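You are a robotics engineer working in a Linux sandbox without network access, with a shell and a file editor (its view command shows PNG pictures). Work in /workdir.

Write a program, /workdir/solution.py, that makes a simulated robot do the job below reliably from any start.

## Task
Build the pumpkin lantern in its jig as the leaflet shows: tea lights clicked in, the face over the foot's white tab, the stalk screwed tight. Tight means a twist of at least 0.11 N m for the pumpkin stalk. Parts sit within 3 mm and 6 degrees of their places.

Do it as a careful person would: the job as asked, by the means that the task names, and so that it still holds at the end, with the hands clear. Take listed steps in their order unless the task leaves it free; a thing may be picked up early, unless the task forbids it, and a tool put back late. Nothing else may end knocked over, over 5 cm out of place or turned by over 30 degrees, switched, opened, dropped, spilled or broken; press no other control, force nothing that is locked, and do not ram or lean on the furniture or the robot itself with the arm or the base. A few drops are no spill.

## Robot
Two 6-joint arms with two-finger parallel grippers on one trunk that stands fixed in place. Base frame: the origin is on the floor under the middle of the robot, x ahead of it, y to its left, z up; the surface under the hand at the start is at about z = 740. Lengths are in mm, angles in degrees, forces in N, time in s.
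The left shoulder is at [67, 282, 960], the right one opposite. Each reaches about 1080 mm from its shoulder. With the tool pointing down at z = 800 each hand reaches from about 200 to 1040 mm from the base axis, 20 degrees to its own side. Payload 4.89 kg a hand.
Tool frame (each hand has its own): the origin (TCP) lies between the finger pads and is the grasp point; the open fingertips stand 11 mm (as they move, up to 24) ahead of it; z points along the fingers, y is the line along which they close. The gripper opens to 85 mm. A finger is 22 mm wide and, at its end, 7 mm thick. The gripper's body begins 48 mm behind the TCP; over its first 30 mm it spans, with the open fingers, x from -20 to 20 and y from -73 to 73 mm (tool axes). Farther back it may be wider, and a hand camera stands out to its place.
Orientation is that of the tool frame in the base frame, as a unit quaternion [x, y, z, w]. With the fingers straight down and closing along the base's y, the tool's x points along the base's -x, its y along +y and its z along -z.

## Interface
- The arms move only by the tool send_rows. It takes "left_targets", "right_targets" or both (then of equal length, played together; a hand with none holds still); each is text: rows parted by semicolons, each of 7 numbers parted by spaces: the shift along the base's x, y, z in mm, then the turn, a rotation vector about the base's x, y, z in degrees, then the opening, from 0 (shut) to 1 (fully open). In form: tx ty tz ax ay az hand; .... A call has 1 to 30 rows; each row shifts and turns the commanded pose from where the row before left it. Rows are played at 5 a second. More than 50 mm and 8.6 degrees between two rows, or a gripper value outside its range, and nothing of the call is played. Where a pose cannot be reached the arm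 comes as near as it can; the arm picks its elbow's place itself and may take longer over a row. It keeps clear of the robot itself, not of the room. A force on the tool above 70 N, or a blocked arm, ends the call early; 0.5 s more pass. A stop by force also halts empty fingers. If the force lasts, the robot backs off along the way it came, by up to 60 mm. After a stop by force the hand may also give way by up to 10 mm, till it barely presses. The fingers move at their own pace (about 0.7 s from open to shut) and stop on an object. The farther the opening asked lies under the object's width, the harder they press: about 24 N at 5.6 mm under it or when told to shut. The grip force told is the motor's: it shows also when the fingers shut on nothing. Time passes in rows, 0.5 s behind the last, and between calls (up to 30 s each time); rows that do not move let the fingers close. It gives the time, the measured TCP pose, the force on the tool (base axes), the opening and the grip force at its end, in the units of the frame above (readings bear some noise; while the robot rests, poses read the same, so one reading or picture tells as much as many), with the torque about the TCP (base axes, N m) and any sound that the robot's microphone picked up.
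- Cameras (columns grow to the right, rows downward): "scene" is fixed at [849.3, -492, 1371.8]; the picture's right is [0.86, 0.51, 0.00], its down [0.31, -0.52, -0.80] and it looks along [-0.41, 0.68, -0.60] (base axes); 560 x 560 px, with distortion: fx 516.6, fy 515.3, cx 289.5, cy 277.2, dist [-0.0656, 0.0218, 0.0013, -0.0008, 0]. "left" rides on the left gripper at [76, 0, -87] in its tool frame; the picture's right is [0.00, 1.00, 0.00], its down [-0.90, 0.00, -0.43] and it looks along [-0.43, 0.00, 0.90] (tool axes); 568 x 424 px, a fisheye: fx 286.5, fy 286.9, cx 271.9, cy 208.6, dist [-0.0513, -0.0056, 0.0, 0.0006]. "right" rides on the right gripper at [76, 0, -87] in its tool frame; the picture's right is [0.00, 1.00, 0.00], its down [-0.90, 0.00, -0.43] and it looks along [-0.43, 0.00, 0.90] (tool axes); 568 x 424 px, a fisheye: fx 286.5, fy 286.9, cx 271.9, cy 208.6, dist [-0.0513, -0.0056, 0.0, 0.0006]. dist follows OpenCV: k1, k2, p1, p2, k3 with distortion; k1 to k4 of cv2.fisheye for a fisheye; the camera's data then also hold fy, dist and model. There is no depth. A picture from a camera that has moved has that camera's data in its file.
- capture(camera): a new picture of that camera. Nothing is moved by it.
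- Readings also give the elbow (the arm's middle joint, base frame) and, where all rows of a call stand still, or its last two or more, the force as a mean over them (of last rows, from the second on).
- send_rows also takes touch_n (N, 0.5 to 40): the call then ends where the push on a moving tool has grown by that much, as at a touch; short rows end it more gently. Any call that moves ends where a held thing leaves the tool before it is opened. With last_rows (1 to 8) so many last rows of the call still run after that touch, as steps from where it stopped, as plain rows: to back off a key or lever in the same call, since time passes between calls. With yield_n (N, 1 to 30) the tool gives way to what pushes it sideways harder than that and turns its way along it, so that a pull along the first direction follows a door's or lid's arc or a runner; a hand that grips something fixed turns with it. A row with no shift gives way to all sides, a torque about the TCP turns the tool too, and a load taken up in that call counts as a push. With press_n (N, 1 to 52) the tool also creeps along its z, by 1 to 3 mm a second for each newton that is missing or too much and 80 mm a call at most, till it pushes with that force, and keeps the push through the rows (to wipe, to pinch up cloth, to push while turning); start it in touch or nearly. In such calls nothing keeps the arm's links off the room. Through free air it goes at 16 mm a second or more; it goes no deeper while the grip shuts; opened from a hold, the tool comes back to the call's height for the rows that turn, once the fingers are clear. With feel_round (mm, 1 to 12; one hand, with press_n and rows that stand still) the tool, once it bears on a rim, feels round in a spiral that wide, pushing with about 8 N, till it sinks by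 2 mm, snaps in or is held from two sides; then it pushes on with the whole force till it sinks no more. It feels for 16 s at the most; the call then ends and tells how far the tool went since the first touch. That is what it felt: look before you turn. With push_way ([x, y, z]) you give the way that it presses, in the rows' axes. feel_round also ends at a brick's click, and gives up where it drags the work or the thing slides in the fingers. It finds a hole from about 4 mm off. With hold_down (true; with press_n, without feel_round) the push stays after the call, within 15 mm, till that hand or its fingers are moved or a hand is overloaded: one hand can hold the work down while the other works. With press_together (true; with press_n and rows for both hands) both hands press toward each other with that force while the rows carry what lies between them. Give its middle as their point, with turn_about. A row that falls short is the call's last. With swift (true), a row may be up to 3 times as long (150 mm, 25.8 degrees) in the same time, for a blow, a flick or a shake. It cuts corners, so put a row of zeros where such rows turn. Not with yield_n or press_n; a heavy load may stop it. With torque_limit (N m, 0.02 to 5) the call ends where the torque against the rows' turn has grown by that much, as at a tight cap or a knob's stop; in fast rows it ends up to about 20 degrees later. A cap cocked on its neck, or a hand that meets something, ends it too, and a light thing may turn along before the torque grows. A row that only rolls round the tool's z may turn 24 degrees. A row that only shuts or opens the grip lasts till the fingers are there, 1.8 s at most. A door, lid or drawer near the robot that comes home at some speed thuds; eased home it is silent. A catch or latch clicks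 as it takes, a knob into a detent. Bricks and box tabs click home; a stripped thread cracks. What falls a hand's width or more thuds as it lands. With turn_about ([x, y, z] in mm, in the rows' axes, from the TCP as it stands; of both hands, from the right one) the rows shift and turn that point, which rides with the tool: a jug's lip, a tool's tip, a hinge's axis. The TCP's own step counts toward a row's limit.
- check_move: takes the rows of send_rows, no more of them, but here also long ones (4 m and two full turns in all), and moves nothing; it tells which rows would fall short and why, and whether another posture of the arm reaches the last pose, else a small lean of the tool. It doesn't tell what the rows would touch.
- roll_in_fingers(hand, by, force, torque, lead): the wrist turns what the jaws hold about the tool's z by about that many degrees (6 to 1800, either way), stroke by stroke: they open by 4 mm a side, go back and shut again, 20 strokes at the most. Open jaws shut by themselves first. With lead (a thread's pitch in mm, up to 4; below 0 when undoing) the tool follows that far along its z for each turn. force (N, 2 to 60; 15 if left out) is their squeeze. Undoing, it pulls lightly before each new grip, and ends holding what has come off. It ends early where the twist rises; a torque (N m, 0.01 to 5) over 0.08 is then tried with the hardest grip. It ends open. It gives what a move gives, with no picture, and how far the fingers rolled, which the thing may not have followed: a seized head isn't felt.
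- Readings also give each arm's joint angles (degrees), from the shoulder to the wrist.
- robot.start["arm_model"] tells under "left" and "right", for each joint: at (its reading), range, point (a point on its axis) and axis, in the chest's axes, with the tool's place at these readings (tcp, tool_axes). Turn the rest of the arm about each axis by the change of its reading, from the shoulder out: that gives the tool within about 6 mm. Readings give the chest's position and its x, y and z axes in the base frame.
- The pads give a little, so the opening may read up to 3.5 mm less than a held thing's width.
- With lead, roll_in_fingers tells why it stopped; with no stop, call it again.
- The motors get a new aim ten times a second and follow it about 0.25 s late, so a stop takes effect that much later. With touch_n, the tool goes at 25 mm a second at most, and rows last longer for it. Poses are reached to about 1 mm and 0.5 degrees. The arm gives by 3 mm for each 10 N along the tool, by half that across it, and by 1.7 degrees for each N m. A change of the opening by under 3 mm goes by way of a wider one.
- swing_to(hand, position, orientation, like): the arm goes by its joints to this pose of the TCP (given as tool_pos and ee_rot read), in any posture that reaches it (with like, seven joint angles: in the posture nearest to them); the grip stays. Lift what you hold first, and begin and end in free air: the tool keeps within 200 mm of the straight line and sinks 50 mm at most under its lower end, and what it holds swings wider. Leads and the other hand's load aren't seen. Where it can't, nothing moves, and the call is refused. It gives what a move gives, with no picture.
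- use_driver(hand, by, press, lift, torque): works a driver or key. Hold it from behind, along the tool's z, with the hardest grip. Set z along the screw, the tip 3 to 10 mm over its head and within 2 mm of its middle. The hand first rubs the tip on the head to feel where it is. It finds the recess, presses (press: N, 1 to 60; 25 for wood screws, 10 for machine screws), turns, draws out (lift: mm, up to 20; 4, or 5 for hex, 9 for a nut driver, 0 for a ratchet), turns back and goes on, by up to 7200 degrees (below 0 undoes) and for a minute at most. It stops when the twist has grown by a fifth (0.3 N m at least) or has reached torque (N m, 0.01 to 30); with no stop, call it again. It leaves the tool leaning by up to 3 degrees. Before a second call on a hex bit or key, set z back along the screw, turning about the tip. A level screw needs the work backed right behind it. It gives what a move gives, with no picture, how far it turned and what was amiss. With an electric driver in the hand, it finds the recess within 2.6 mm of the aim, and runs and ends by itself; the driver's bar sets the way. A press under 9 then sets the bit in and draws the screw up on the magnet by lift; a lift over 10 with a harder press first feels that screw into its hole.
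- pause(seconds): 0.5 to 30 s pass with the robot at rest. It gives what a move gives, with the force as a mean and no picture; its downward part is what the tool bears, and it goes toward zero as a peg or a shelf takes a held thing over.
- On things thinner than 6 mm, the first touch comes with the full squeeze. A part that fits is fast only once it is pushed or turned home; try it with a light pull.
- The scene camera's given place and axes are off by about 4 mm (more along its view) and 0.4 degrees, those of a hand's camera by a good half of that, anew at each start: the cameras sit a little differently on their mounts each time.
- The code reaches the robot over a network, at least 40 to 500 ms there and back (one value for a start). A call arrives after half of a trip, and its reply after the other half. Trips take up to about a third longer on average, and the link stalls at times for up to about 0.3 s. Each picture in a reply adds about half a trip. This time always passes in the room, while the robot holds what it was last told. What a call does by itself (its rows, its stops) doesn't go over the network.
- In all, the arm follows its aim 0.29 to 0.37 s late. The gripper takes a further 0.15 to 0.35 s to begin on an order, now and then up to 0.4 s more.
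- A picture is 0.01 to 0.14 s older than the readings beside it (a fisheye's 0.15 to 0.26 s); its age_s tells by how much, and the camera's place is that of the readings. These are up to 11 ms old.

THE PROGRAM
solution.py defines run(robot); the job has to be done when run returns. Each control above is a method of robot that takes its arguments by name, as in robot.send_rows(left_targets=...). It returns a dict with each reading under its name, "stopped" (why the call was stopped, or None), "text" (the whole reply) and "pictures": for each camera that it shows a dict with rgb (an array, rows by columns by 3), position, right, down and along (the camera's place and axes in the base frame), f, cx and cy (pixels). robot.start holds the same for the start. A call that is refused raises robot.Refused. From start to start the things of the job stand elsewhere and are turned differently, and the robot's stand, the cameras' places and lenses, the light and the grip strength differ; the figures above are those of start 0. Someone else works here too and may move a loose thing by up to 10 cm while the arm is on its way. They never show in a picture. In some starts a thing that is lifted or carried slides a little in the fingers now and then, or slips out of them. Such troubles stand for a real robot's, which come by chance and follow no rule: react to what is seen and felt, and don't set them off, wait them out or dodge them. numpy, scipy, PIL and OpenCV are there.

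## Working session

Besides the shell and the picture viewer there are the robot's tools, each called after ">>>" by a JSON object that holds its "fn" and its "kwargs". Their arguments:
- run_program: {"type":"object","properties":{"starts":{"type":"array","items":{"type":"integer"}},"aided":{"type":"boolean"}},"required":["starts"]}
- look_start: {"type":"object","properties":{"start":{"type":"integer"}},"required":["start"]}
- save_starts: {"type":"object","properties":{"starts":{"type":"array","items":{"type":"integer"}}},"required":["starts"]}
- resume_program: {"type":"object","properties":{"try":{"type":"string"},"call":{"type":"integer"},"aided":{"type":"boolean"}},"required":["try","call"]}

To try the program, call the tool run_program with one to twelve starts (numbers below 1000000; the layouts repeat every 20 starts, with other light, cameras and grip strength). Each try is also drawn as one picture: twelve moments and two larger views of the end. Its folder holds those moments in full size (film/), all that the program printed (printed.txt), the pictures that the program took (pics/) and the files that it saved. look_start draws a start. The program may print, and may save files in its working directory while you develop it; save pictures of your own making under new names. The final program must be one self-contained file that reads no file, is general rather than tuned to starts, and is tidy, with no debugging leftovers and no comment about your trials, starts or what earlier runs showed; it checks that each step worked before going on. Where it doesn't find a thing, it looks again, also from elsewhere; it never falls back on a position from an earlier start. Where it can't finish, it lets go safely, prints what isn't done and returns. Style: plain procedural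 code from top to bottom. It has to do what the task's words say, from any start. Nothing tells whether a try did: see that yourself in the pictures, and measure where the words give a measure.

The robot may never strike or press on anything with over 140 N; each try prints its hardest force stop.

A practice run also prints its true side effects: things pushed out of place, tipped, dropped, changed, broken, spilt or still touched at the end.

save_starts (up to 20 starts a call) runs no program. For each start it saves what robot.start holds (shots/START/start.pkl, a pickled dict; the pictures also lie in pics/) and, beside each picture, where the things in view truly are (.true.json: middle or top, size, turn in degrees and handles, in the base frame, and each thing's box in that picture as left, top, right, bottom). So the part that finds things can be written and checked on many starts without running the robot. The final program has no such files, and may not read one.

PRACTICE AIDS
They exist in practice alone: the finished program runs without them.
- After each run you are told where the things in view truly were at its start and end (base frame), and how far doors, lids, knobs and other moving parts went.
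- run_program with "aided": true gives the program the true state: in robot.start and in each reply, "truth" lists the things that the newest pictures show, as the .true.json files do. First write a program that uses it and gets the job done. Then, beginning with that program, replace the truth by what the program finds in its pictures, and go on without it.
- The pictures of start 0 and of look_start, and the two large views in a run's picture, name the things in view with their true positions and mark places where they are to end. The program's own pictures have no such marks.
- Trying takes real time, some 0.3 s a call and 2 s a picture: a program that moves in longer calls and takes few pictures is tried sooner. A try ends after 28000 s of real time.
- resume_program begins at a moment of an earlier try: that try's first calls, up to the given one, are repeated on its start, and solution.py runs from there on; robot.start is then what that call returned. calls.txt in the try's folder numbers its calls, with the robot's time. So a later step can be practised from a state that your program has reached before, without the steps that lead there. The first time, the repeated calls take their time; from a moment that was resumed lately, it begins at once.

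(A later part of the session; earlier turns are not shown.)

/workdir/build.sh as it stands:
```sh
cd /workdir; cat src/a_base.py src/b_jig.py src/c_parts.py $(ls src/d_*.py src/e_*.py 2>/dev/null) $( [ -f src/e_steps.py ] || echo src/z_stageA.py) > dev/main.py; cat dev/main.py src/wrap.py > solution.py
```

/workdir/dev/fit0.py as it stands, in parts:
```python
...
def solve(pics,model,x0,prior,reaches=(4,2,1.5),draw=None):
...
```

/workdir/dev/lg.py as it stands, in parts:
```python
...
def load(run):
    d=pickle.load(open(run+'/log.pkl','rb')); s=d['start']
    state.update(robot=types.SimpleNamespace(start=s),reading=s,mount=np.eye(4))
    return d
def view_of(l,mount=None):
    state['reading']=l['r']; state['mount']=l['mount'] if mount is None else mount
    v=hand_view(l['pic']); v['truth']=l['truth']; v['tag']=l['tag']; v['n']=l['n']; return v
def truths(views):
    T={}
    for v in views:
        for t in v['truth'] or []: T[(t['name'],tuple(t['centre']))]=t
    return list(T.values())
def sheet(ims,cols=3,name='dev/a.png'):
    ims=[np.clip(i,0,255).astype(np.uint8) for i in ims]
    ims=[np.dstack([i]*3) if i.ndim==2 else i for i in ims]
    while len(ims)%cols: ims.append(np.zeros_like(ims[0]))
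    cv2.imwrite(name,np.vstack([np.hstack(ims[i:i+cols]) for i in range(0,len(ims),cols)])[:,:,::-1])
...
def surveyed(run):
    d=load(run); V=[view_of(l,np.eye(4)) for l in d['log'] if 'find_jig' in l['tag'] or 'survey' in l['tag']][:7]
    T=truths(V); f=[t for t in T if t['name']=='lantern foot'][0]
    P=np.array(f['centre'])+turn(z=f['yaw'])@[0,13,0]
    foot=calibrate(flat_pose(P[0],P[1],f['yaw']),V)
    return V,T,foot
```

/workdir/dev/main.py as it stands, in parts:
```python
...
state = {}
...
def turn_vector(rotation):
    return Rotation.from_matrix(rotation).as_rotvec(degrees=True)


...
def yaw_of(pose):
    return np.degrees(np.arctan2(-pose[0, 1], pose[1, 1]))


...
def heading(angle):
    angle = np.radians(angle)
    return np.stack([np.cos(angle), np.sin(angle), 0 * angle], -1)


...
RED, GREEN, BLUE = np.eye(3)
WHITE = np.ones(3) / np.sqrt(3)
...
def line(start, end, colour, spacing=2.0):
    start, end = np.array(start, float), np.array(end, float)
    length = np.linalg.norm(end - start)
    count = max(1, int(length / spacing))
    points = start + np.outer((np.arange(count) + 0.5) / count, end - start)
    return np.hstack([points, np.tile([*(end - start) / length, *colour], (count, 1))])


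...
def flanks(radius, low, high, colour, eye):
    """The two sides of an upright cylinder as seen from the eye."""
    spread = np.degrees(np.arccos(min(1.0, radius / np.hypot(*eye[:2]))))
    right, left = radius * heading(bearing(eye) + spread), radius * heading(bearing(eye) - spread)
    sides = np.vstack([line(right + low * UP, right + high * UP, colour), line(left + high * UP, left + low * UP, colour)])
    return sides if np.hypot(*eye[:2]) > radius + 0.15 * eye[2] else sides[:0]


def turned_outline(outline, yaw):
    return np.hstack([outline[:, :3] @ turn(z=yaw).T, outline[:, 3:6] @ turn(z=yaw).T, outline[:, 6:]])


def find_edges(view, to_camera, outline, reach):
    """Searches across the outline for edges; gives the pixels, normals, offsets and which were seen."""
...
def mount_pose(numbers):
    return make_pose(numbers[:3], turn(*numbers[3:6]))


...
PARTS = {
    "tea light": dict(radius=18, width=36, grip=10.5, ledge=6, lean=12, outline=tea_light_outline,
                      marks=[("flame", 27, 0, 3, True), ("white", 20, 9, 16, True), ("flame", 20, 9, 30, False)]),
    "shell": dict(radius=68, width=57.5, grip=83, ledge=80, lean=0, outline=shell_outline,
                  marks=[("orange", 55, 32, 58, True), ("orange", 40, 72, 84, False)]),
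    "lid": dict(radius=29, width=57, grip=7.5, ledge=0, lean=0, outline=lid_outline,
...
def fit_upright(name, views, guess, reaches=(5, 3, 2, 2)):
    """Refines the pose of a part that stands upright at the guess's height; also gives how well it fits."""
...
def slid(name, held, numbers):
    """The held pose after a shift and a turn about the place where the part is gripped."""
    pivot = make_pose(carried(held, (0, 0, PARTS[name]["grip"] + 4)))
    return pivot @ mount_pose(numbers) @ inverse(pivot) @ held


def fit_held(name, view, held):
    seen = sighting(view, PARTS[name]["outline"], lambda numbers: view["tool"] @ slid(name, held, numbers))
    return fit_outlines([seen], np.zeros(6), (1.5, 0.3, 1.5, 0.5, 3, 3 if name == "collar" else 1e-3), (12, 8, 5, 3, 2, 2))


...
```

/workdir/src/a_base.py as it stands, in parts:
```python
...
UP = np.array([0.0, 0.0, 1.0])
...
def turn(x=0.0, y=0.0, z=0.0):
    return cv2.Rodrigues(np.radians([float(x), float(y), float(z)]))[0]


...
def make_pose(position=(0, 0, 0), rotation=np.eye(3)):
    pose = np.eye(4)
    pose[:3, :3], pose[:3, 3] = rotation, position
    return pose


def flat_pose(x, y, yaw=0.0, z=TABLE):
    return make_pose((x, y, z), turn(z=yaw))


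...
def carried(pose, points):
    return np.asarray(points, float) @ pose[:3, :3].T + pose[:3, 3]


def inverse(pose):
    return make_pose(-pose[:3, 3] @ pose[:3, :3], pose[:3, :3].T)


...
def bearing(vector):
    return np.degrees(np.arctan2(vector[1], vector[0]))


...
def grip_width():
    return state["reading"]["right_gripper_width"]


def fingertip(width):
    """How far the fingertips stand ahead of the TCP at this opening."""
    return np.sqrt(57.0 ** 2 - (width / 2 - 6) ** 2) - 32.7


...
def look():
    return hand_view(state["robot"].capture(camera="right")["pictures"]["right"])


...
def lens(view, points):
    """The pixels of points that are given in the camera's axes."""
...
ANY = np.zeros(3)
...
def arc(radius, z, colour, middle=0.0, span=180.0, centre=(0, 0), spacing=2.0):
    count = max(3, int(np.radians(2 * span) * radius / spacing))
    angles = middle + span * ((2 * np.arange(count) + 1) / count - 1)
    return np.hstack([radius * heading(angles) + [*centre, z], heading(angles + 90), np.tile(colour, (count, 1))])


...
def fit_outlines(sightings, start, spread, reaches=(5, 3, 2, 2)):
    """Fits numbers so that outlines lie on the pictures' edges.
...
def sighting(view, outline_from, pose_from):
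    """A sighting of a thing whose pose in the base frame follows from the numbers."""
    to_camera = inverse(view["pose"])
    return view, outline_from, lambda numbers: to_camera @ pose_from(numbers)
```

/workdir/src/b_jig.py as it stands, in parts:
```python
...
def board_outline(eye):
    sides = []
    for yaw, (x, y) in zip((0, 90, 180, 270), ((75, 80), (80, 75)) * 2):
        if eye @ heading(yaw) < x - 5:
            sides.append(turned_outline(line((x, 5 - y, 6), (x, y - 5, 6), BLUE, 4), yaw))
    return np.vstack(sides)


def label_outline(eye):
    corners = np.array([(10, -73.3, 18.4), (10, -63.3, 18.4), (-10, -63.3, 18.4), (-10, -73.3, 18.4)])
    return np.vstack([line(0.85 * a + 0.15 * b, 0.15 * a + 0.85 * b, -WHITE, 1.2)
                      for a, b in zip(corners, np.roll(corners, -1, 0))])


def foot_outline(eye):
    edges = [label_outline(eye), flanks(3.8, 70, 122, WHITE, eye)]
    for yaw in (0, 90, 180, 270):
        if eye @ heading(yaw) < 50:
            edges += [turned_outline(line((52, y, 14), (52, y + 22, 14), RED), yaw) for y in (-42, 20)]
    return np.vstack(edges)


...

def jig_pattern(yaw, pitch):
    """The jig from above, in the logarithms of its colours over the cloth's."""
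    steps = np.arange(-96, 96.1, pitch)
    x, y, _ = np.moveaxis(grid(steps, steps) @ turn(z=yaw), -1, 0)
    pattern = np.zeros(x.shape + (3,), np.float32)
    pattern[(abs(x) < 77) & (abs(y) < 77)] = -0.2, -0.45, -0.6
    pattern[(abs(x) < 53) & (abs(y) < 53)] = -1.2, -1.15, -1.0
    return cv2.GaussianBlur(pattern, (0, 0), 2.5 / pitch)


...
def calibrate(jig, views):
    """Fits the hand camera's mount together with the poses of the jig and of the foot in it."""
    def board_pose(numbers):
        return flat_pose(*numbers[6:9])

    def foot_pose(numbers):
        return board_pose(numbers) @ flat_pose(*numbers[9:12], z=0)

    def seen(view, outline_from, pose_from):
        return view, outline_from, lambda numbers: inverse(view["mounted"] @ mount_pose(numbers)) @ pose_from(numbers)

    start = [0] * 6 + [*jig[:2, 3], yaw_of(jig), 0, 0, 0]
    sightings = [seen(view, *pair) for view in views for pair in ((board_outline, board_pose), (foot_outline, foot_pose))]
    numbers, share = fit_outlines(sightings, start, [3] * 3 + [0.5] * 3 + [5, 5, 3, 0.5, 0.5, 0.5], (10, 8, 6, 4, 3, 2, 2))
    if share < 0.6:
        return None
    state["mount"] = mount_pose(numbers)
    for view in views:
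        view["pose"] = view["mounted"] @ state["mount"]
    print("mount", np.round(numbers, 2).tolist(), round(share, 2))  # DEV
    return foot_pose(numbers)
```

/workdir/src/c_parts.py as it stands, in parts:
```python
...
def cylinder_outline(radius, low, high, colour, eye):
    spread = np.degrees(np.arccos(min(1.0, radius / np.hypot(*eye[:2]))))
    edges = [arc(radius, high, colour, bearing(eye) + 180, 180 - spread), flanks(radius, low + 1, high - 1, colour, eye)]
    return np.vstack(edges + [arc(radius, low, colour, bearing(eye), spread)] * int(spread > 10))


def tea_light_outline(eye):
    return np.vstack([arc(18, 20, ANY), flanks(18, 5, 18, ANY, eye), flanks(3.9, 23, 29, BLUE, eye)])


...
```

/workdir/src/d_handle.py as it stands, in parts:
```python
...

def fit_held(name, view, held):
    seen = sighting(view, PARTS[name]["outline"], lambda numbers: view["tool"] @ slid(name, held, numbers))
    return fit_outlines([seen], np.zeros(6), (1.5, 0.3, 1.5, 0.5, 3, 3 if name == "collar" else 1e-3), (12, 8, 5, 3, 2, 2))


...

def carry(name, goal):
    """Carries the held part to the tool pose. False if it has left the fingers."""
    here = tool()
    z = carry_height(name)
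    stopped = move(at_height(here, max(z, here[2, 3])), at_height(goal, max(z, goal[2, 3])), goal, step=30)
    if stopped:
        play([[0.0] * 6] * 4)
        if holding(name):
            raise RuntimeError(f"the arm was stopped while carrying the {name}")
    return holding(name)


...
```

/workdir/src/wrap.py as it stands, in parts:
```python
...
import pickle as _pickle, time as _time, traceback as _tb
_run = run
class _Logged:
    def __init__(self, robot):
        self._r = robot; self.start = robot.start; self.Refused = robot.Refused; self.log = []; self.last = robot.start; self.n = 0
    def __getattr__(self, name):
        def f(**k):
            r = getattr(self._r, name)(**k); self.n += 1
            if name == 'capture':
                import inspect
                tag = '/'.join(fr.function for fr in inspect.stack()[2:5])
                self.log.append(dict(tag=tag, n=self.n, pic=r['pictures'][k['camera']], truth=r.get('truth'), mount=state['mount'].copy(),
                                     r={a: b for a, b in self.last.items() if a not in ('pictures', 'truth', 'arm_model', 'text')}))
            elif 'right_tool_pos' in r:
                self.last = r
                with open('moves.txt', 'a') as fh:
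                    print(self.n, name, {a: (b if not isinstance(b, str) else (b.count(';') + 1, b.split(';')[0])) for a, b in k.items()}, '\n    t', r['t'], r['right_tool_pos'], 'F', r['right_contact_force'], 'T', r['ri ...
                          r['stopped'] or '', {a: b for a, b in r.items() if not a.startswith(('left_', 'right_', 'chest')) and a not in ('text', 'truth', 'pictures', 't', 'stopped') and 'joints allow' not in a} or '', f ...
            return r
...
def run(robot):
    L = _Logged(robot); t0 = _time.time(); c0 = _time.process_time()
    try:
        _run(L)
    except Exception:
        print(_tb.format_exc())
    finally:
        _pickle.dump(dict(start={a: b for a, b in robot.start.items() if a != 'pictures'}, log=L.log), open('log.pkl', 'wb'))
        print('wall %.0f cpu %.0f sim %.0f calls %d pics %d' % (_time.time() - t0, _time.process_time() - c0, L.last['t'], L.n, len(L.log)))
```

```bash
cd /workdir; python3 - <<'E'
s=open('src/wrap.py').read()
s=s.replace("    try:\n        _run(L)\n    except Exception:\n        print(_tb.format_exc())\n    finally:\n",
"""    import contextlib, io
    buf = io.StringIO()
    try:
        with contextlib.redirect_stdout(buf):
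            _run(L)
    except Exception as e:
        buf.write(_tb.format_exc().replace('\\n', '\\n   ') + '\\n' + repr(e) + '\\n')
    finally:
        open('out.txt', 'w').write(buf.getvalue())
        print(' | '.join(x for x in buf.getvalue().split('\\n') if x and not x.startswith((' ', 'mount')))[-450:])
""")
open('src/wrap.py','w').write(s)
E
cat >> dev/lg.py <<'E'
TN={'tea light':'tea light','shell':'pumpkin shell','lid':'pumpkin lid','collar':'leaf collar','stalk':'pumpkin stalk'}
HT={'tea light':38,'shell':93,'lid':15,'collar':9,'stalk':32}
def crop(v,items,size=420,pad=14):
    U=[]
    for outline,pose in items:
        M=inverse(v['pose'])@pose; U.append(lens(v,carried(M,outline(inverse(M)[:3,3])[:,:3])))
    A=np.vstack(U); c=(A.min(0)+A.max(0))/2; w=(A.max(0)-A.min(0)).max()/2+pad; k=size/2/w
    im=cv2.warpAffine(v['rgb'],np.array([[k,0,size/2-k*c[0]],[0,k,size/2-k*c[1]]]),(size,size),flags=cv2.INTER_CUBIC)
    for u,col in zip(U,[(0,0,255),(0,255,0),(255,0,255)]):
        for p in u: cv2.circle(im,tuple(np.round((p-c)*k+size/2).astype(int)),1,col,-1)
    return im
def hist(run):
    d=load(run)
    for i,l in enumerate(d['log']): print(i,l['n'],l['tag'],l['r']['t'],l['r']['right_tool_pos'],l['r']['right_gripper_width'])
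E
cat > dev/t5.py <<'E'
from lg import *
o=[]
for run in ('runs/011_start0','runs/011_start3','runs/011_start2'):
    d=load(run); L=d['log']; i=[k for k,l in enumerate(L) if 'check_hold' in l['tag']][0]
    h,g,c=[view_of(L[k]) for k in (i-2,i-1,i)]
    t=min([t for t in g['truth'] if t['name']=='tea light'],key=lambda t:np.hypot(*(t['centre'][:2]-g['tool'][:2,3])))
    p0=flat_pose(*t['centre'][:2]); ph,s1=fit_upright('tea light',[h],p0); pg,s2=fit_upright('tea light',[g],ph)
    held=inverse(g['tool'])@pg; n0,s3=fit_held('tea light',g,held); n1,s4=fit_held('tea light',c,held)
    t2=min([t for t in c['truth'] if t['name']=='tea light'],key=lambda t:-t['centre'][2])
    print(t['centre'],ph[:2,3],pg[:2,3],n0.round(2),n1.round(2),t2['centre'],t2['tilt'],carried(c['tool']@held,(0,0,19)).round(1),s1,s2,s3,s4)
    o+=[crop(h,[(tea_light_outline,ph)]),crop(g,[(tea_light_outline,pg),(tea_light_outline,g['tool']@slid('tea light',held,n0))]),crop(c,[(tea_light_outline,c['tool']@held),(tea_light_outline,c['tool']@slid('tea light',held,n1))])]
sheet(o)
E
OMP_NUM_THREADS=1 python3 dev/t5.py
```

```text
[662.0, -89.0, 759.0] [662.46503407 -88.50468004] [661.74318539 -88.67896012] [-0.6  -0.14  0.87  0.67  0.1   0.  ] [ 4.660e+00  1.200e-01 -3.650e+00 -1.000e-02 -1.192e+01 -0.000e+00] [616.0, 135.0, 931.0] 0 [615.8 135.1 931.3] 0.7567567567567568 0.782608695652174 0.8163265306122449 0.8055555555555556
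[355.0, 141.0, 759.0] [354.9229749  141.34123093] [354.30062178 140.95908745] [-0.67  0.    0.83 -0.26 -1.5  -0.  ] [ 4.570e+00  2.700e-01 -3.890e+00  1.000e-02 -1.095e+01  0.000e+00] [527.0, 60.0, 932.0] 1 [527.6  60.3 932.1] 0.8648648648648649 0.7727272727272727 0.782608695652174 0.7352941176470589
[490.0, -114.0, 759.0] [ 489.39190851 -114.58126857] [ 489.18474779 -114.11093774] [-0.62 -0.06  1.    0.37  0.55  0.  ] [  4.85  -0.24  -3.58   0.17 -12.86   0.  ] [614.0, -7.0, 931.0] 1 [614.4  -7.  931.2] 0.6756756756756757 0.9090909090909091 0.8863636363636364 0.8571428571428571
```

View /workdir/dev/a.png

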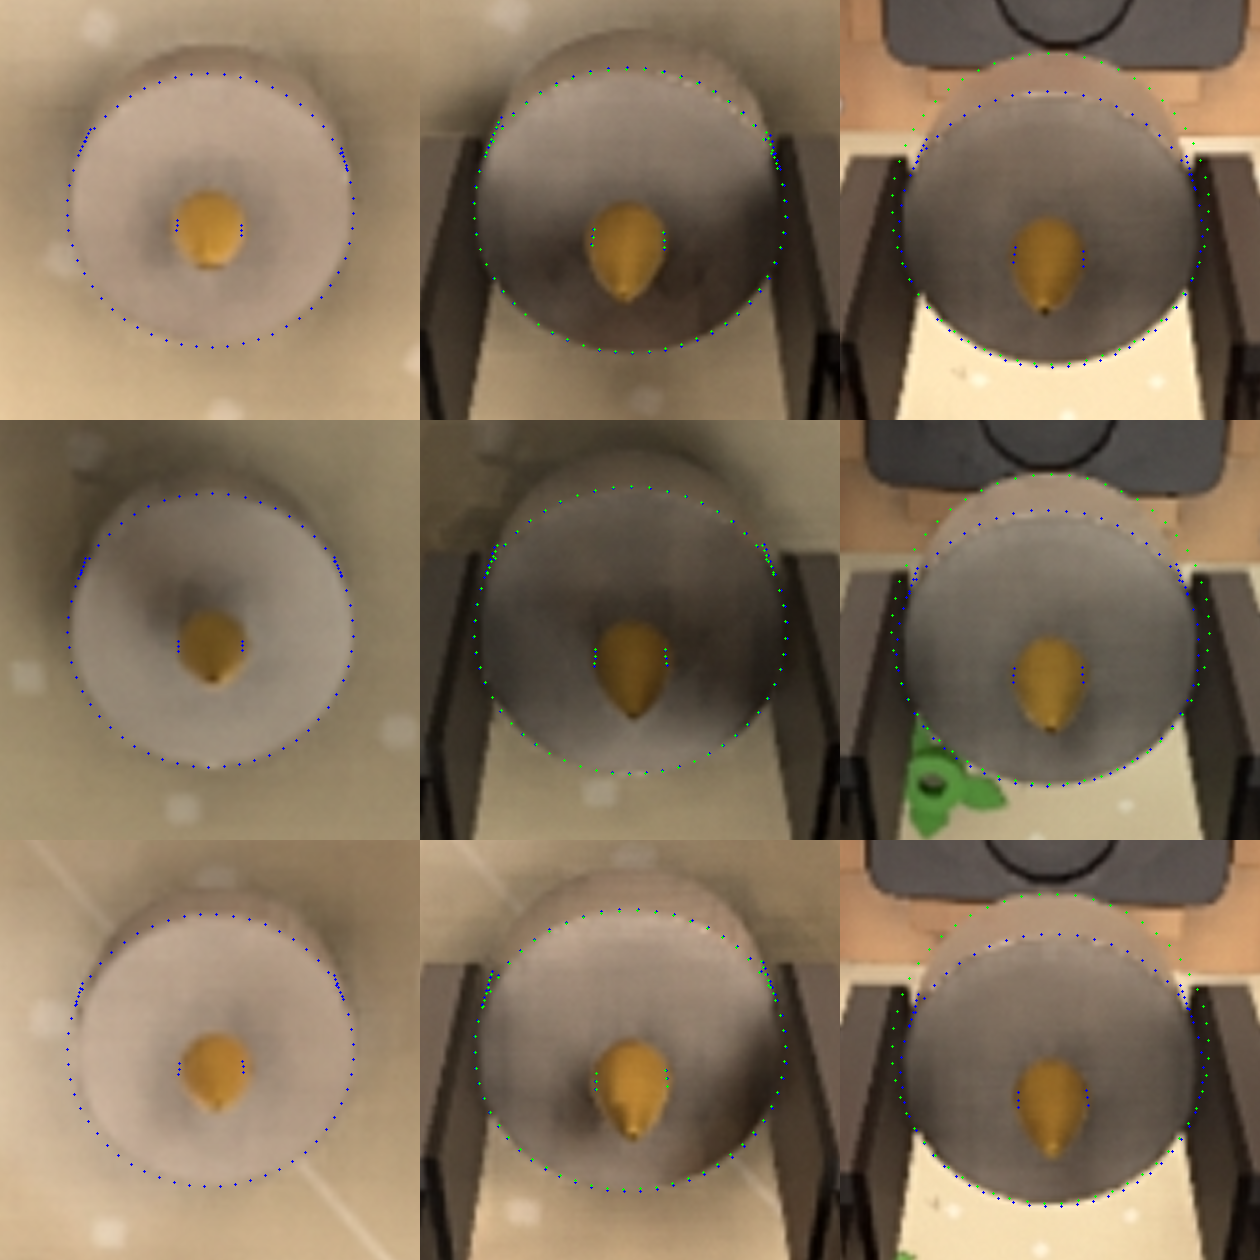

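```bash
cd /workdir
cat > dev/cal.py <<'E'
from lg import *
import main
names='m0 m1 m2 m3 m4 m5 x y yaw fx fy fyaw bias bx by bz pw pz lx ly lh lz pr'.split()
def groups(p,eye):
    G={}
    o=[]
    for yaw,(x,y) in zip((0,90,180,270),((p['bx'],p['by']),(p['by'],p['bx']))*2):
        if eye@heading(yaw)<70: o.append(turned_outline(line((x,-70,p['bz']),(x,70,p['bz']),BLUE,4),yaw))
    G['board']=np.vstack(o)
    c=np.array([(10,-5,0),(10,5,0),(-10,5,0),(-10,-5,0)],float)
    L=np.vstack([line(0.85*a+0.15*b,0.15*a+0.85*b,-WHITE,1.2) for a,b in zip(c,np.roll(c,-1,0))]); L[:,:3]=L[:,:3]*[p['lx']/10,p['lh']/5,1]+[0,p['ly'],p['lz']]; G['label']=L
    G['post']=flanks(p['pr'],70,122,WHITE,eye)
    G['plate']=np.vstack([turned_outline(line((p['pw'],y,p['pz']),(p['pw'],y+22,p['pz']),RED),yaw) for yaw in (0,90,180,270) if eye@heading(yaw)<50 for y in (-42,20)])
    return G
def fit(V,foot,free,gamma,geo={}):
    x0=dict(zip(names,[0]*6+[*foot[:2,3],yaw_of(foot),0,0,0,0, 75,80,6,52,14,10,-68.3,5,18.4,3.8])); x0.update(geo)
    x=np.array([x0[n] for n in names],float); x0=x.copy()
    m=state['mount']; x[:3]=m[:3,3]; x[3:6]=turn_vector(m[:3,:3])
    sp=np.array([3]*3+[.5]*3+[5,5,3,.5,.5,.5]+[2 if n in free else 1e-4 for n in names[12:]])
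    W=[dict(v,rgb=(255*(v['rgb']/255)**gamma).astype(np.float32)) for v in V]
    def poses(x,v):
        b=flat_pose(*x[6:9]); C=inverse(v['mounted']@mount_pose(x)); return C@b,C@b@flat_pose(*x[9:12],z=0)
    for reach in (3,2,2):
        R=[];J=[];K=[]
        for v in W:
            eye=inverse(poses(x,v)[0])[:3,3]
            def px(x):
                B,F=poses(x,v); G=groups(dict(zip(names,x)),eye); return {k:(B if k=='board' else F,g) for k,g in G.items() if len(g)}
            base=px(x); N=[px(x+d) for d in 0.01*np.eye(len(x))]
            for k,(M,g) in base.items():
                p,n,f,ok=find_edges(v,M,g,reach); sg=-1 if k=='label' else 1
                j=np.transpose([((lens(v,carried(q[k][0],q[k][1][:,:3]))-p)*n).sum(1)/0.01 for q in N]); j[:,12]=sg
                R.append((f-sg*x[12])[ok]);J.append(j[ok]);K+=[k]*ok.sum()
        R=np.concatenate(R);J=np.vstack(J);d=np.zeros(len(x));P=np.diag(0.3/sp)**2
        for s in (1,.5,.3,.3,.3):
            Wt=J.T/(1+((R-J@d)/s)**2)**2; d=np.linalg.solve(Wt@J+P,Wt@R+P@(x0-x))
        x+=d
    return x,np.median(abs(R-J@d))
if __name__=='__main__':
    np.set_printoptions(precision=2,suppress=True,linewidth=200)
    D=[]
    for run in sorted(glob.glob('runs/010_*'))[:8]:
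        V,T,foot=surveyed(run); D.append((V,foot,state['mount']))
    for gamma in (1,2.2):
        X=[]
        for V,foot,m in D:
            state['mount']=m; x,r=fit(V,foot,names[12:],gamma); X.append([*x[9:],r])
        print(gamma,{n:f'{a:.2f}+-{b:.2f}' for n,a,b in zip(names[9:]+['res'],np.mean(X,0),np.std(X,0))})
E
OMP_NUM_THREADS=1 python3 dev/cal.py | grep -v mount
```

```text
1 {'fx': '0.22+-0.07', 'fy': '0.01+-0.06', 'fyaw': '0.06+-0.03', 'bias': '0.09+-0.18', 'bx': '75.00+-0.20', 'by': '79.95+-0.20', 'bz': '6.64+-0.41', 'pw': '52.71+-0.25', 'pz': '13.70+-0.38', 'lx': '10.32+-0.25', 'ly': '-69.06+-0.08', 'lh': '5.28+-0.24', 'lz': '18.58+-0.26', 'pr': '3.18+-0.23', 'res': '0.11+-0.01'}
2.2 {'fx': '0.18+-0.07', 'fy': '-0.01+-0.05', 'fyaw': '0.06+-0.03', 'bias': '0.26+-0.24', 'bx': '74.98+-0.28', 'by': '79.97+-0.28', 'bz': '6.46+-0.42', 'pw': '52.80+-0.33', 'pz': '13.74+-0.37', 'lx': '10.15+-0.34', 'ly': '-69.06+-0.08', 'lh': '5.09+-0.34', 'lz': '18.77+-0.21', 'pr': '3.27+-0.33', 'res': '0.11+-0.01'}
```

```bash
cd /workdir; python3 - <<'E'
s=open('src/b_jig.py').read()
s=s.replace("line((x, 5 - y, 6), (x, y - 5, 6), BLUE, 4)","line((x, 5 - y, 6.5), (x, y - 5, 6.5), BLUE, 4)")
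s=s.replace("[(10, -73.3, 18.4), (10, -63.3, 18.4), (-10, -63.3, 18.4), (-10, -73.3, 18.4)]","[(10.2, -74.2, 18.6), (10.2, -63.8, 18.6), (-10.2, -63.8, 18.6), (-10.2, -74.2, 18.6)]")
s=s.replace("flanks(3.8, 70, 122, WHITE, eye)","flanks(3.3, 70, 120, WHITE, eye)").replace("line((52, y, 14), (52, y + 22, 14), RED)","line((52.8, y, 13.8), (52.8, y + 22, 13.8), RED)")
open('src/b_jig.py','w').write(s)
E
sh build.sh
cat > dev/t6.py <<'E'
from lg import *
np.set_printoptions(precision=2,suppress=True,linewidth=200)
def pads(w):
    h,t=w/2,fingertip(w)
    def f(eye):
        one=np.vstack([line((11,h+1,t),(11,h+6,t),ANY,0.7),line((9,h,t),(-9,h,t),ANY,1.5),line((-11,h,t-2),(-11,h,t-30),ANY,2)])
        return np.vstack([one,one*[1,-1,1,1,-1,1,1,1,1]])
    return f
o=[]
for run in sorted(glob.glob('runs/010_*')):
    V,T,foot=surveyed(run); w=state['reading']['right_gripper_width']; S=[]
    for v in V:
        v=dict(v,valid=np.ones_like(v['valid'])); S.append(sighting(v,pads(85),lambda n,v=v:v['tool']@make_pose(n)))
    n,s=fit_outlines(S,[0,0,0],[1,1,1]); print(run,n,round(s,2),w)
    o.append(crop(V[3],[(pads(85),V[3]['tool']@make_pose(n))],840)[280:560])
sheet(o[:4],2)
E
OMP_NUM_THREADS=1 python3 dev/t6.py
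```

```text
mount [2.35, 1.3, -3.34, -0.25, 0.03, -0.02, 632.28, 45.55, -45.09, 0.32, -0.05, -0.02] 0.99
runs/010_start1 [ 1.68  0.72 -2.36] 0.74 85.3
mount [1.37, 0.59, 1.39, 0.06, 0.27, 0.16, 480.81, -315.01, -89.93, 0.24, -0.15, 0.05] 0.99
runs/010_start10 [ 0.35 -0.27 -2.13] 0.7 85.0
mount [-0.75, -0.54, -1.29, -0.08, -0.16, -0.17, 597.15, 11.0, -45.04, 0.24, -0.11, 0.08] 0.98
runs/010_start2 [ 0.57  0.28 -1.69] 0.76 85.4
mount [0.31, 1.62, -1.2, 0.18, -0.14, -0.03, 530.31, 85.33, -90.03, 0.13, -0.05, 0.08] 0.98
runs/010_start3 [ 0.4   0.91 -1.79] 0.77 85.4
mount [-1.62, -0.3, 0.77, -0.3, -0.21, 0.05, 632.74, 116.83, -45.07, 0.3, 0.01, 0.03] 0.99
runs/010_start4 [ 0.47  0.27 -2.  ] 0.79 85.5
mount [1.11, -0.86, 0.84, -0.04, -0.19, -0.01, 632.28, 117.05, -45.11, 0.36, -0.0, 0.03] 0.98
runs/010_start5 [ 0.7   0.81 -1.77] 0.76 85.1
mount [-0.43, -0.21, 0.34, -0.19, 0.12, -0.13, 597.43, 81.49, -45.0, 0.13, -0.02, 0.11] 0.99
runs/010_start6 [ 0.96  0.43 -2.25] 0.79 85.3
mount [0.82, -2.86, 2.13, 0.12, 0.2, 0.04, 596.55, 10.57, -44.99, 0.24, 0.0, 0.03] 0.98
runs/010_start7 [ 1.18  0.44 -1.24] 0.73 85.0
mount [0.74, 1.19, 0.13, -0.57, 0.03, -0.16, 480.04, -265.27, -90.06, 0.21, -0.02, 0.06] 0.98
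runs/010_start8 [ 0.37 -0.31 -1.88] 0.77 85.3
mount [1.34, 1.88, -1.78, -0.09, -0.03, 0.27, 667.74, 152.47, -45.1, 0.27, -0.27, 0.13] 0.97
runs/010_start9 [ 0.79  1.1  -2.27] 0.77 85.2
```

View /workdir/dev/a.png

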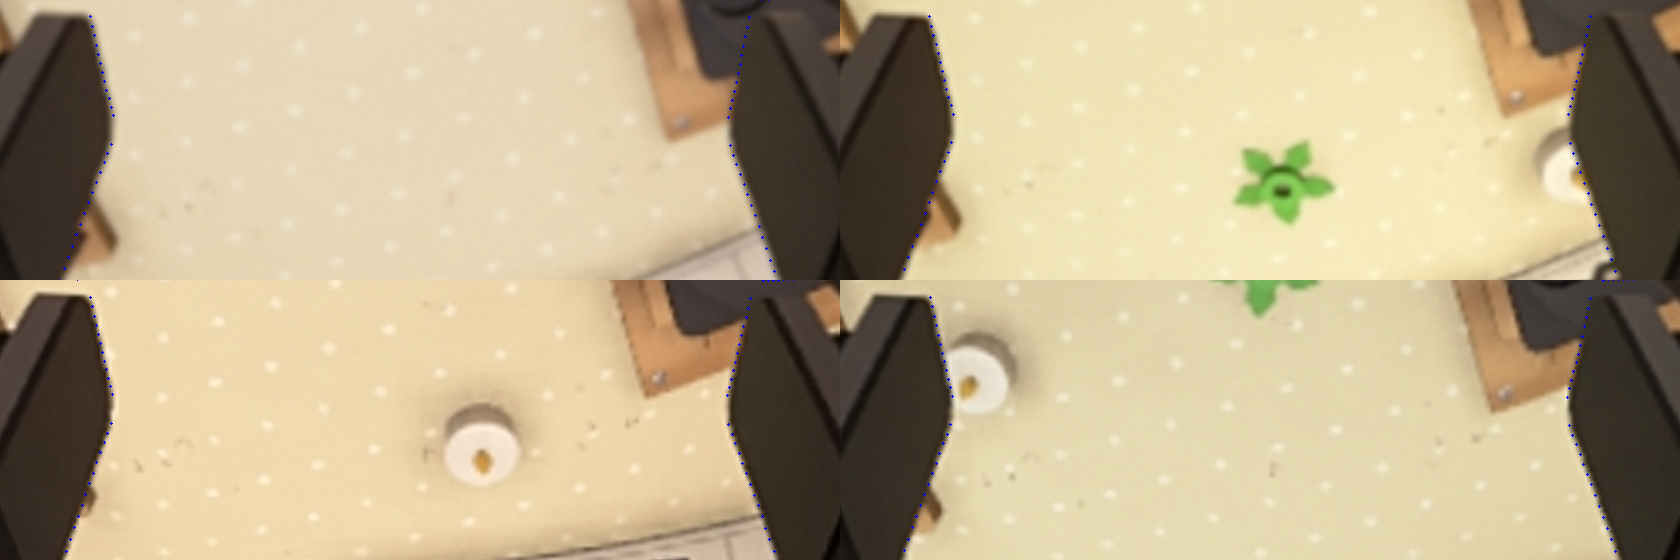

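```bash
cd /workdir; python3 - <<'E'
s=open('src/b_jig.py').read()
s=s.replace('''def jig_pattern(''','''def pads_outline(eye):
    """The edges of the fully open finger pads, in the tool frame."""
    half, tip = 42.5, 9.1
    pad = np.vstack([line((11.7, half + 1, tip), (11.7, half + 6, tip), ANY), line((9.7, half, tip), (-8.3, half, tip), ANY, 3),
                     line((-10.3, half, tip - 4), (-10.3, half, tip - 30), ANY, 4)])
    return np.vstack([pad, pad * [1, -1, 1, 1, -1, 1, 1, 1, 1]])


def jig_pattern(''')
s=s.replace('''    numbers, share = fit_outlines(sightings, start, [3]''','''    sightings += [seen(dict(view, valid=np.ones_like(view["valid"])), pads_outline, lambda _, pose=view["tool"]: pose) for view in views]
    numbers, share = fit_outlines(sightings, start, [3]''')
open('src/b_jig.py','w').write(s)
s=open('src/c_parts.py').read()
s=s.replace('''def tea_light_outline(eye):
    return np.vstack([arc(18, 20, ANY), flanks(18, 5, 18, ANY, eye), flanks(3.9, 23, 29, BLUE, eye)])
''','''def flame_outline(eye, radius=4.3, stretch=np.array([1, 1, 1.6]), middle=26.5 * UP):
    """The flame is an upright egg: a ball's outline, stretched."""
    sight = (eye - middle) / stretch
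    ball = make_pose(rotation=turn(z=bearing(sight)) @ turn(y=np.degrees(np.arccos(sight[2] / np.linalg.norm(sight)))))
    ring = arc(radius, 0, BLUE, 0, 110, spacing=0.8)
    return np.hstack([carried(ball, ring[:, :3]) * stretch + middle, carried(ball, ring[:, 3:6]) * stretch, ring[:, 6:]])


def tea_light_outline(eye):
    return np.vstack([cylinder_outline(18, 0, 20, ANY, eye), arc(18, 20, ANY, bearing(eye), 60, spacing=3), flame_outline(eye)])
''')
open('src/c_parts.py','w').write(s)
E
sh build.sh
cat > dev/t7.py <<'E'
from lg import *
np.set_printoptions(precision=2,suppress=True,linewidth=200)
o=[]
for run in sorted(glob.glob('runs/011_*')):
    d=load(run); L=d['log']; V=[view_of(l,np.eye(4)) for l in L[:7]]
    f=[t for t in truths(V) if t['name']=='lantern foot'][0]; P=np.array(f['centre'])+turn(z=f['yaw'])@[0,13,0]
    foot=calibrate(flat_pose(P[0],P[1],f['yaw']),V); m=state['mount']
    for i in [k for k,l in enumerate(L) if 'check_hold' in l['tag']][:3]:
        h,g,c=[view_of(L[k],m) for k in (i-2,i-1,i)]
        n,s=fit_outlines([sighting(c,board_outline,lambda n:foot@flat_pose(*n,z=0))],[0,0,0],[1,1,1])
        t=min([t for t in g['truth'] if t['name']=='tea light'],key=lambda t:np.hypot(*(t['centre'][:2]-g['tool'][:2,3])))
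        p0=flat_pose(*t['centre'][:2]); ph,s1=fit_upright('tea light',[h],p0); pg,s2=fit_upright('tea light',[g],ph)
        held=inverse(g['tool'])@pg; n0,s3=fit_held('tea light',g,held); n1,s4=fit_held('tea light',c,held)
        fl=[fit_outlines([sighting(v,flame_outline,lambda n:p@make_pose(n))],[0,0,0],[1e-3,1e-3,3])[0][2] for v,p in ((h,ph),(g,pg),(c,c['tool']@held))]
        print('board',n,'hover',(inverse(g['tool'])@ph)[:2,3],'grip',held[:2,3],n0,n1-n0,np.array([s1,s2,s3,s4]),np.array(fl))
    o+=[crop(h,[(tea_light_outline,ph)]),crop(g,[(tea_light_outline,pg)]),crop(c,[(tea_light_outline,c['tool']@held),(tea_light_outline,c['tool']@slid('tea light',held,n1))])]
sheet(o[:6])
E
OMP_NUM_THREADS=1 python3 dev/t7.py
```

```text
mount [3.37, 0.06, -0.8, -0.21, 0.42, 0.17, 597.52, 152.83, -45.06, 0.29, -0.11, 0.09] 0.94
board [-0.01 -0.24 -0.01] hover [-2.12 -0.28] grip [-1.88 -0.12] [-0.36 -0.    0.53  0.37 -0.09  0.  ] [ 0.04  0.08  0.29 -0.23  0.21 -0.  ] [0.78 0.76 0.82 0.89] [-0.47  0.14 -0.52]
board [-0.18 -0.19 -0.04] hover [-2.44 -0.24] grip [-2.71 -0.08] [-0.35 -0.    0.53 -0.09 -0.34 -0.  ] [-0.45  0.09  0.07  0.45  0.66  0.  ] [0.78 0.96 0.91 0.87] [-0.39 -0.28  0.6 ]
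board [ 0.08 -0.18 -0.06] hover [-2.25 -0.38] grip [-2.21 -0.08] [-0.31  0.04  0.42 -0.51 -0.6  -0.  ] [-0.12  0.03  0.4   0.58  0.68  0.  ] [0.82 0.89 0.94 0.84] [-0.32 -0.09 -0.38]
mount [1.4, 2.3, -2.84, -0.1, 0.14, -0.01, 632.16, 45.42, -45.04, 0.46, 0.08, -0.08] 0.96
board [-0.15  0.11  0.1 ] hover [-2.65 -0.53] grip [-2.36 -0.17] [-0.16 -0.01  0.24  0.14 -0.18  0.  ] [-0.26 -0.34  0.56  0.25  0.46  0.  ] [0.84 0.92 0.93 0.89] [-0.04 -0.06  0.18]
board [-0.39 -0.    0.1 ] hover [-2.73 -0.89] grip [-2.87 -0.41] [-0.    0.03 -0.01 -0.27 -0.37 -0.  ] [-0.52  0.11  0.64  0.42  0.78  0.  ] [0.6  0.83 0.85 0.88] [0.87 0.02 0.15]
board [-0.53  0.16  0.08] hover [-2.57 -0.49] grip [-2.61 -0.07] [-0.33 -0.01  0.49 -0.06  0.23 -0.  ] [-0.47 -0.16  0.26  0.26  0.07  0.  ] [0.7  0.8  0.83 0.87] [-0.07  0.3   0.97]
mount [-1.06, -0.51, -1.42, -0.09, -0.13, -0.16, 597.2, 10.93, -45.05, 0.23, -0.14, 0.09] 0.97
board [ 0.14  0.15 -0.04] hover [-3.36 -0.04] grip [-3.27 -0.02] [-0.34  0.06  0.6   0.32 -0.45  0.  ] [-0.12 -0.13  0.31 -0.23 -0.07 -0.  ] [0.74 0.84 0.82 0.88] [-0.12  0.01 -0.58]
board [-0.01  0.51 -0.18] hover [-2.64 -0.81] grip [-2.69 -0.08] [-1.26  0.43  1.45 -1.34 -2.51 -0.  ] [ 0.52 -0.32 -0.78  1.27  2.25  0.  ] [0.7  0.79 0.76 0.91] [-0.43 -0.08  0.25]
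board [-0.09  0.18 -0.03] hover [-2.2   0.44] grip [-2.77 -0.06] [-0.31  0.    0.46 -0.   -0.19 -0.  ] [ 0.48 -0.02  0.36 -0.1  -0.12 -0.  ] [0.83 0.83 0.82 0.89] [-0.2  -0.14 -1.84]
mount [-0.96, 1.34, -1.29, 0.15, -0.0, 0.03, 530.3, 85.27, -90.06, 0.14, -0.12, 0.1] 0.96
board [-0.66 -0.28 -0.03] hover [-2.09 -0.06] grip [-2.32 -0.34] [-0.12 -0.17  0.78 -0.6  -1.72 -0.  ] [0.06 0.43 0.18 0.65 1.74 0.  ] [0.83 0.61 0.72 0.96] [ 0.22 -1.06 -1.56]
board [-0.35 -0.02 -0.03] hover [-2.77 -0.38] grip [-2.72 -0.19] [-0.67 -0.03  1.    0.32 -0.67  0.  ] [ 0.36  0.28 -0.12 -0.19  0.85 -0.  ] [0.74 0.81 0.87 0.91] [-0.28 -0.14 -0.66]
board [-0.21 -0.    0.01] hover [-2.3   0.68] grip [-2.34  0.06] [-0.67  0.02  0.99 -0.   -0.78  0.  ] [ 0.09 -0.12 -0.15  0.49  0.5   0.  ] [0.72 0.79 0.87 0.87] [-0.03 -0.2  -0.25]
```

View /workdir/dev/a.png

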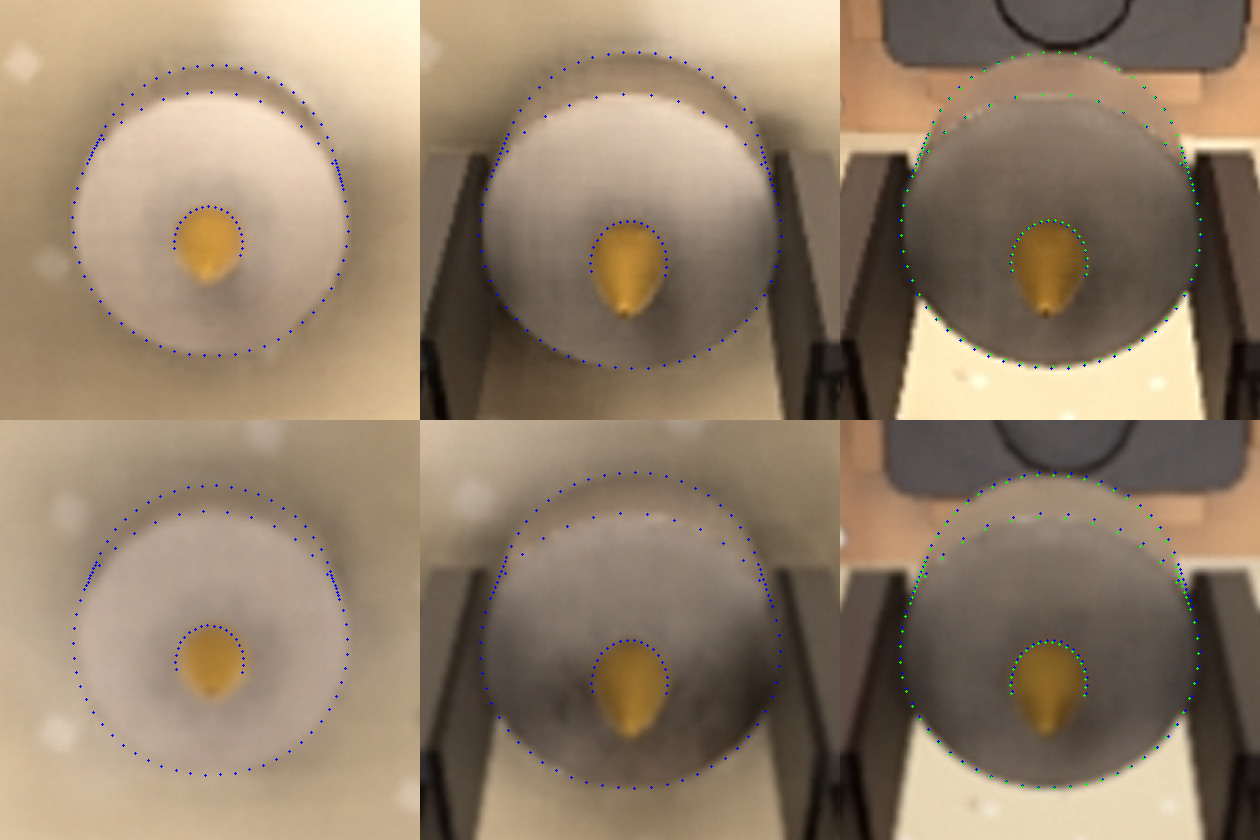

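```bash
cd /workdir; ls runs/011_start3; python3 - <<'E'
s=open('src/d_handle.py').read()
a=s.index('def fit_held('); b=s.index('def carry(')
s=s[:a]+'''def fit_held(name, view, held, start=(0,) * 6, reaches=(3, 2, 2)):
    seen = sighting(view, PARTS[name]["outline"], lambda numbers: view["tool"] @ slid(name, held, numbers))
    return fit_outlines([seen], start, (1.5, 0.3, 1.5, 0.5, 3, 3 if name == "collar" else 1e-3), reaches)


def check_hold(name, held):
    """The part's pose in the fingers now, or None if it can't be made out."""
    view = look()
    numbers, share = fit_held(name, view, held)
    change = numbers - state["grip fit"]
    print("   hold", np.round(change, 2).tolist(), round(share, 2), "w", grip_width())  # DEV
    if share > 0.65 and np.abs(change[:3]).max() < 1.2 and np.abs(change[3:]).max() < 3:
        return held
    starts = [(x, 0, z, 0, tip, 0) for x in (-3, 0, 3) for z in (0, 3, 6) for tip in (-10, 0, 10)]
    numbers, share = max((fit_held(name, view, held, start, (5, 3, 2, 2)) for start in starts), key=lambda fit: fit[1])
    print("SLID", name, np.round(numbers - state["grip fit"], 1).tolist(), round(share, 2))  # DEV
    return slid(name, held, numbers - state["grip fit"]) if share > 0.6 else None


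'''+s[b:]
open('src/d_handle.py','w').write(s)
s=open('src/wrap.py').read()
s=s.replace("            r = getattr(self._r, name)(**k); self.n += 1\n","            if self.last['t'] > LIMIT: raise KeyError('dev time limit')\n            r = getattr(self._r, name)(**k); self.n += 1\n").replace("_run = run\n","_run = run\nLIMIT = 420\n")
open('src/wrap.py','w').write(s)
E
sh build.sh
```

```text
calls.txt
film
film.png
log.pkl
moves.txt
pics
printed.txt
solution.py
```

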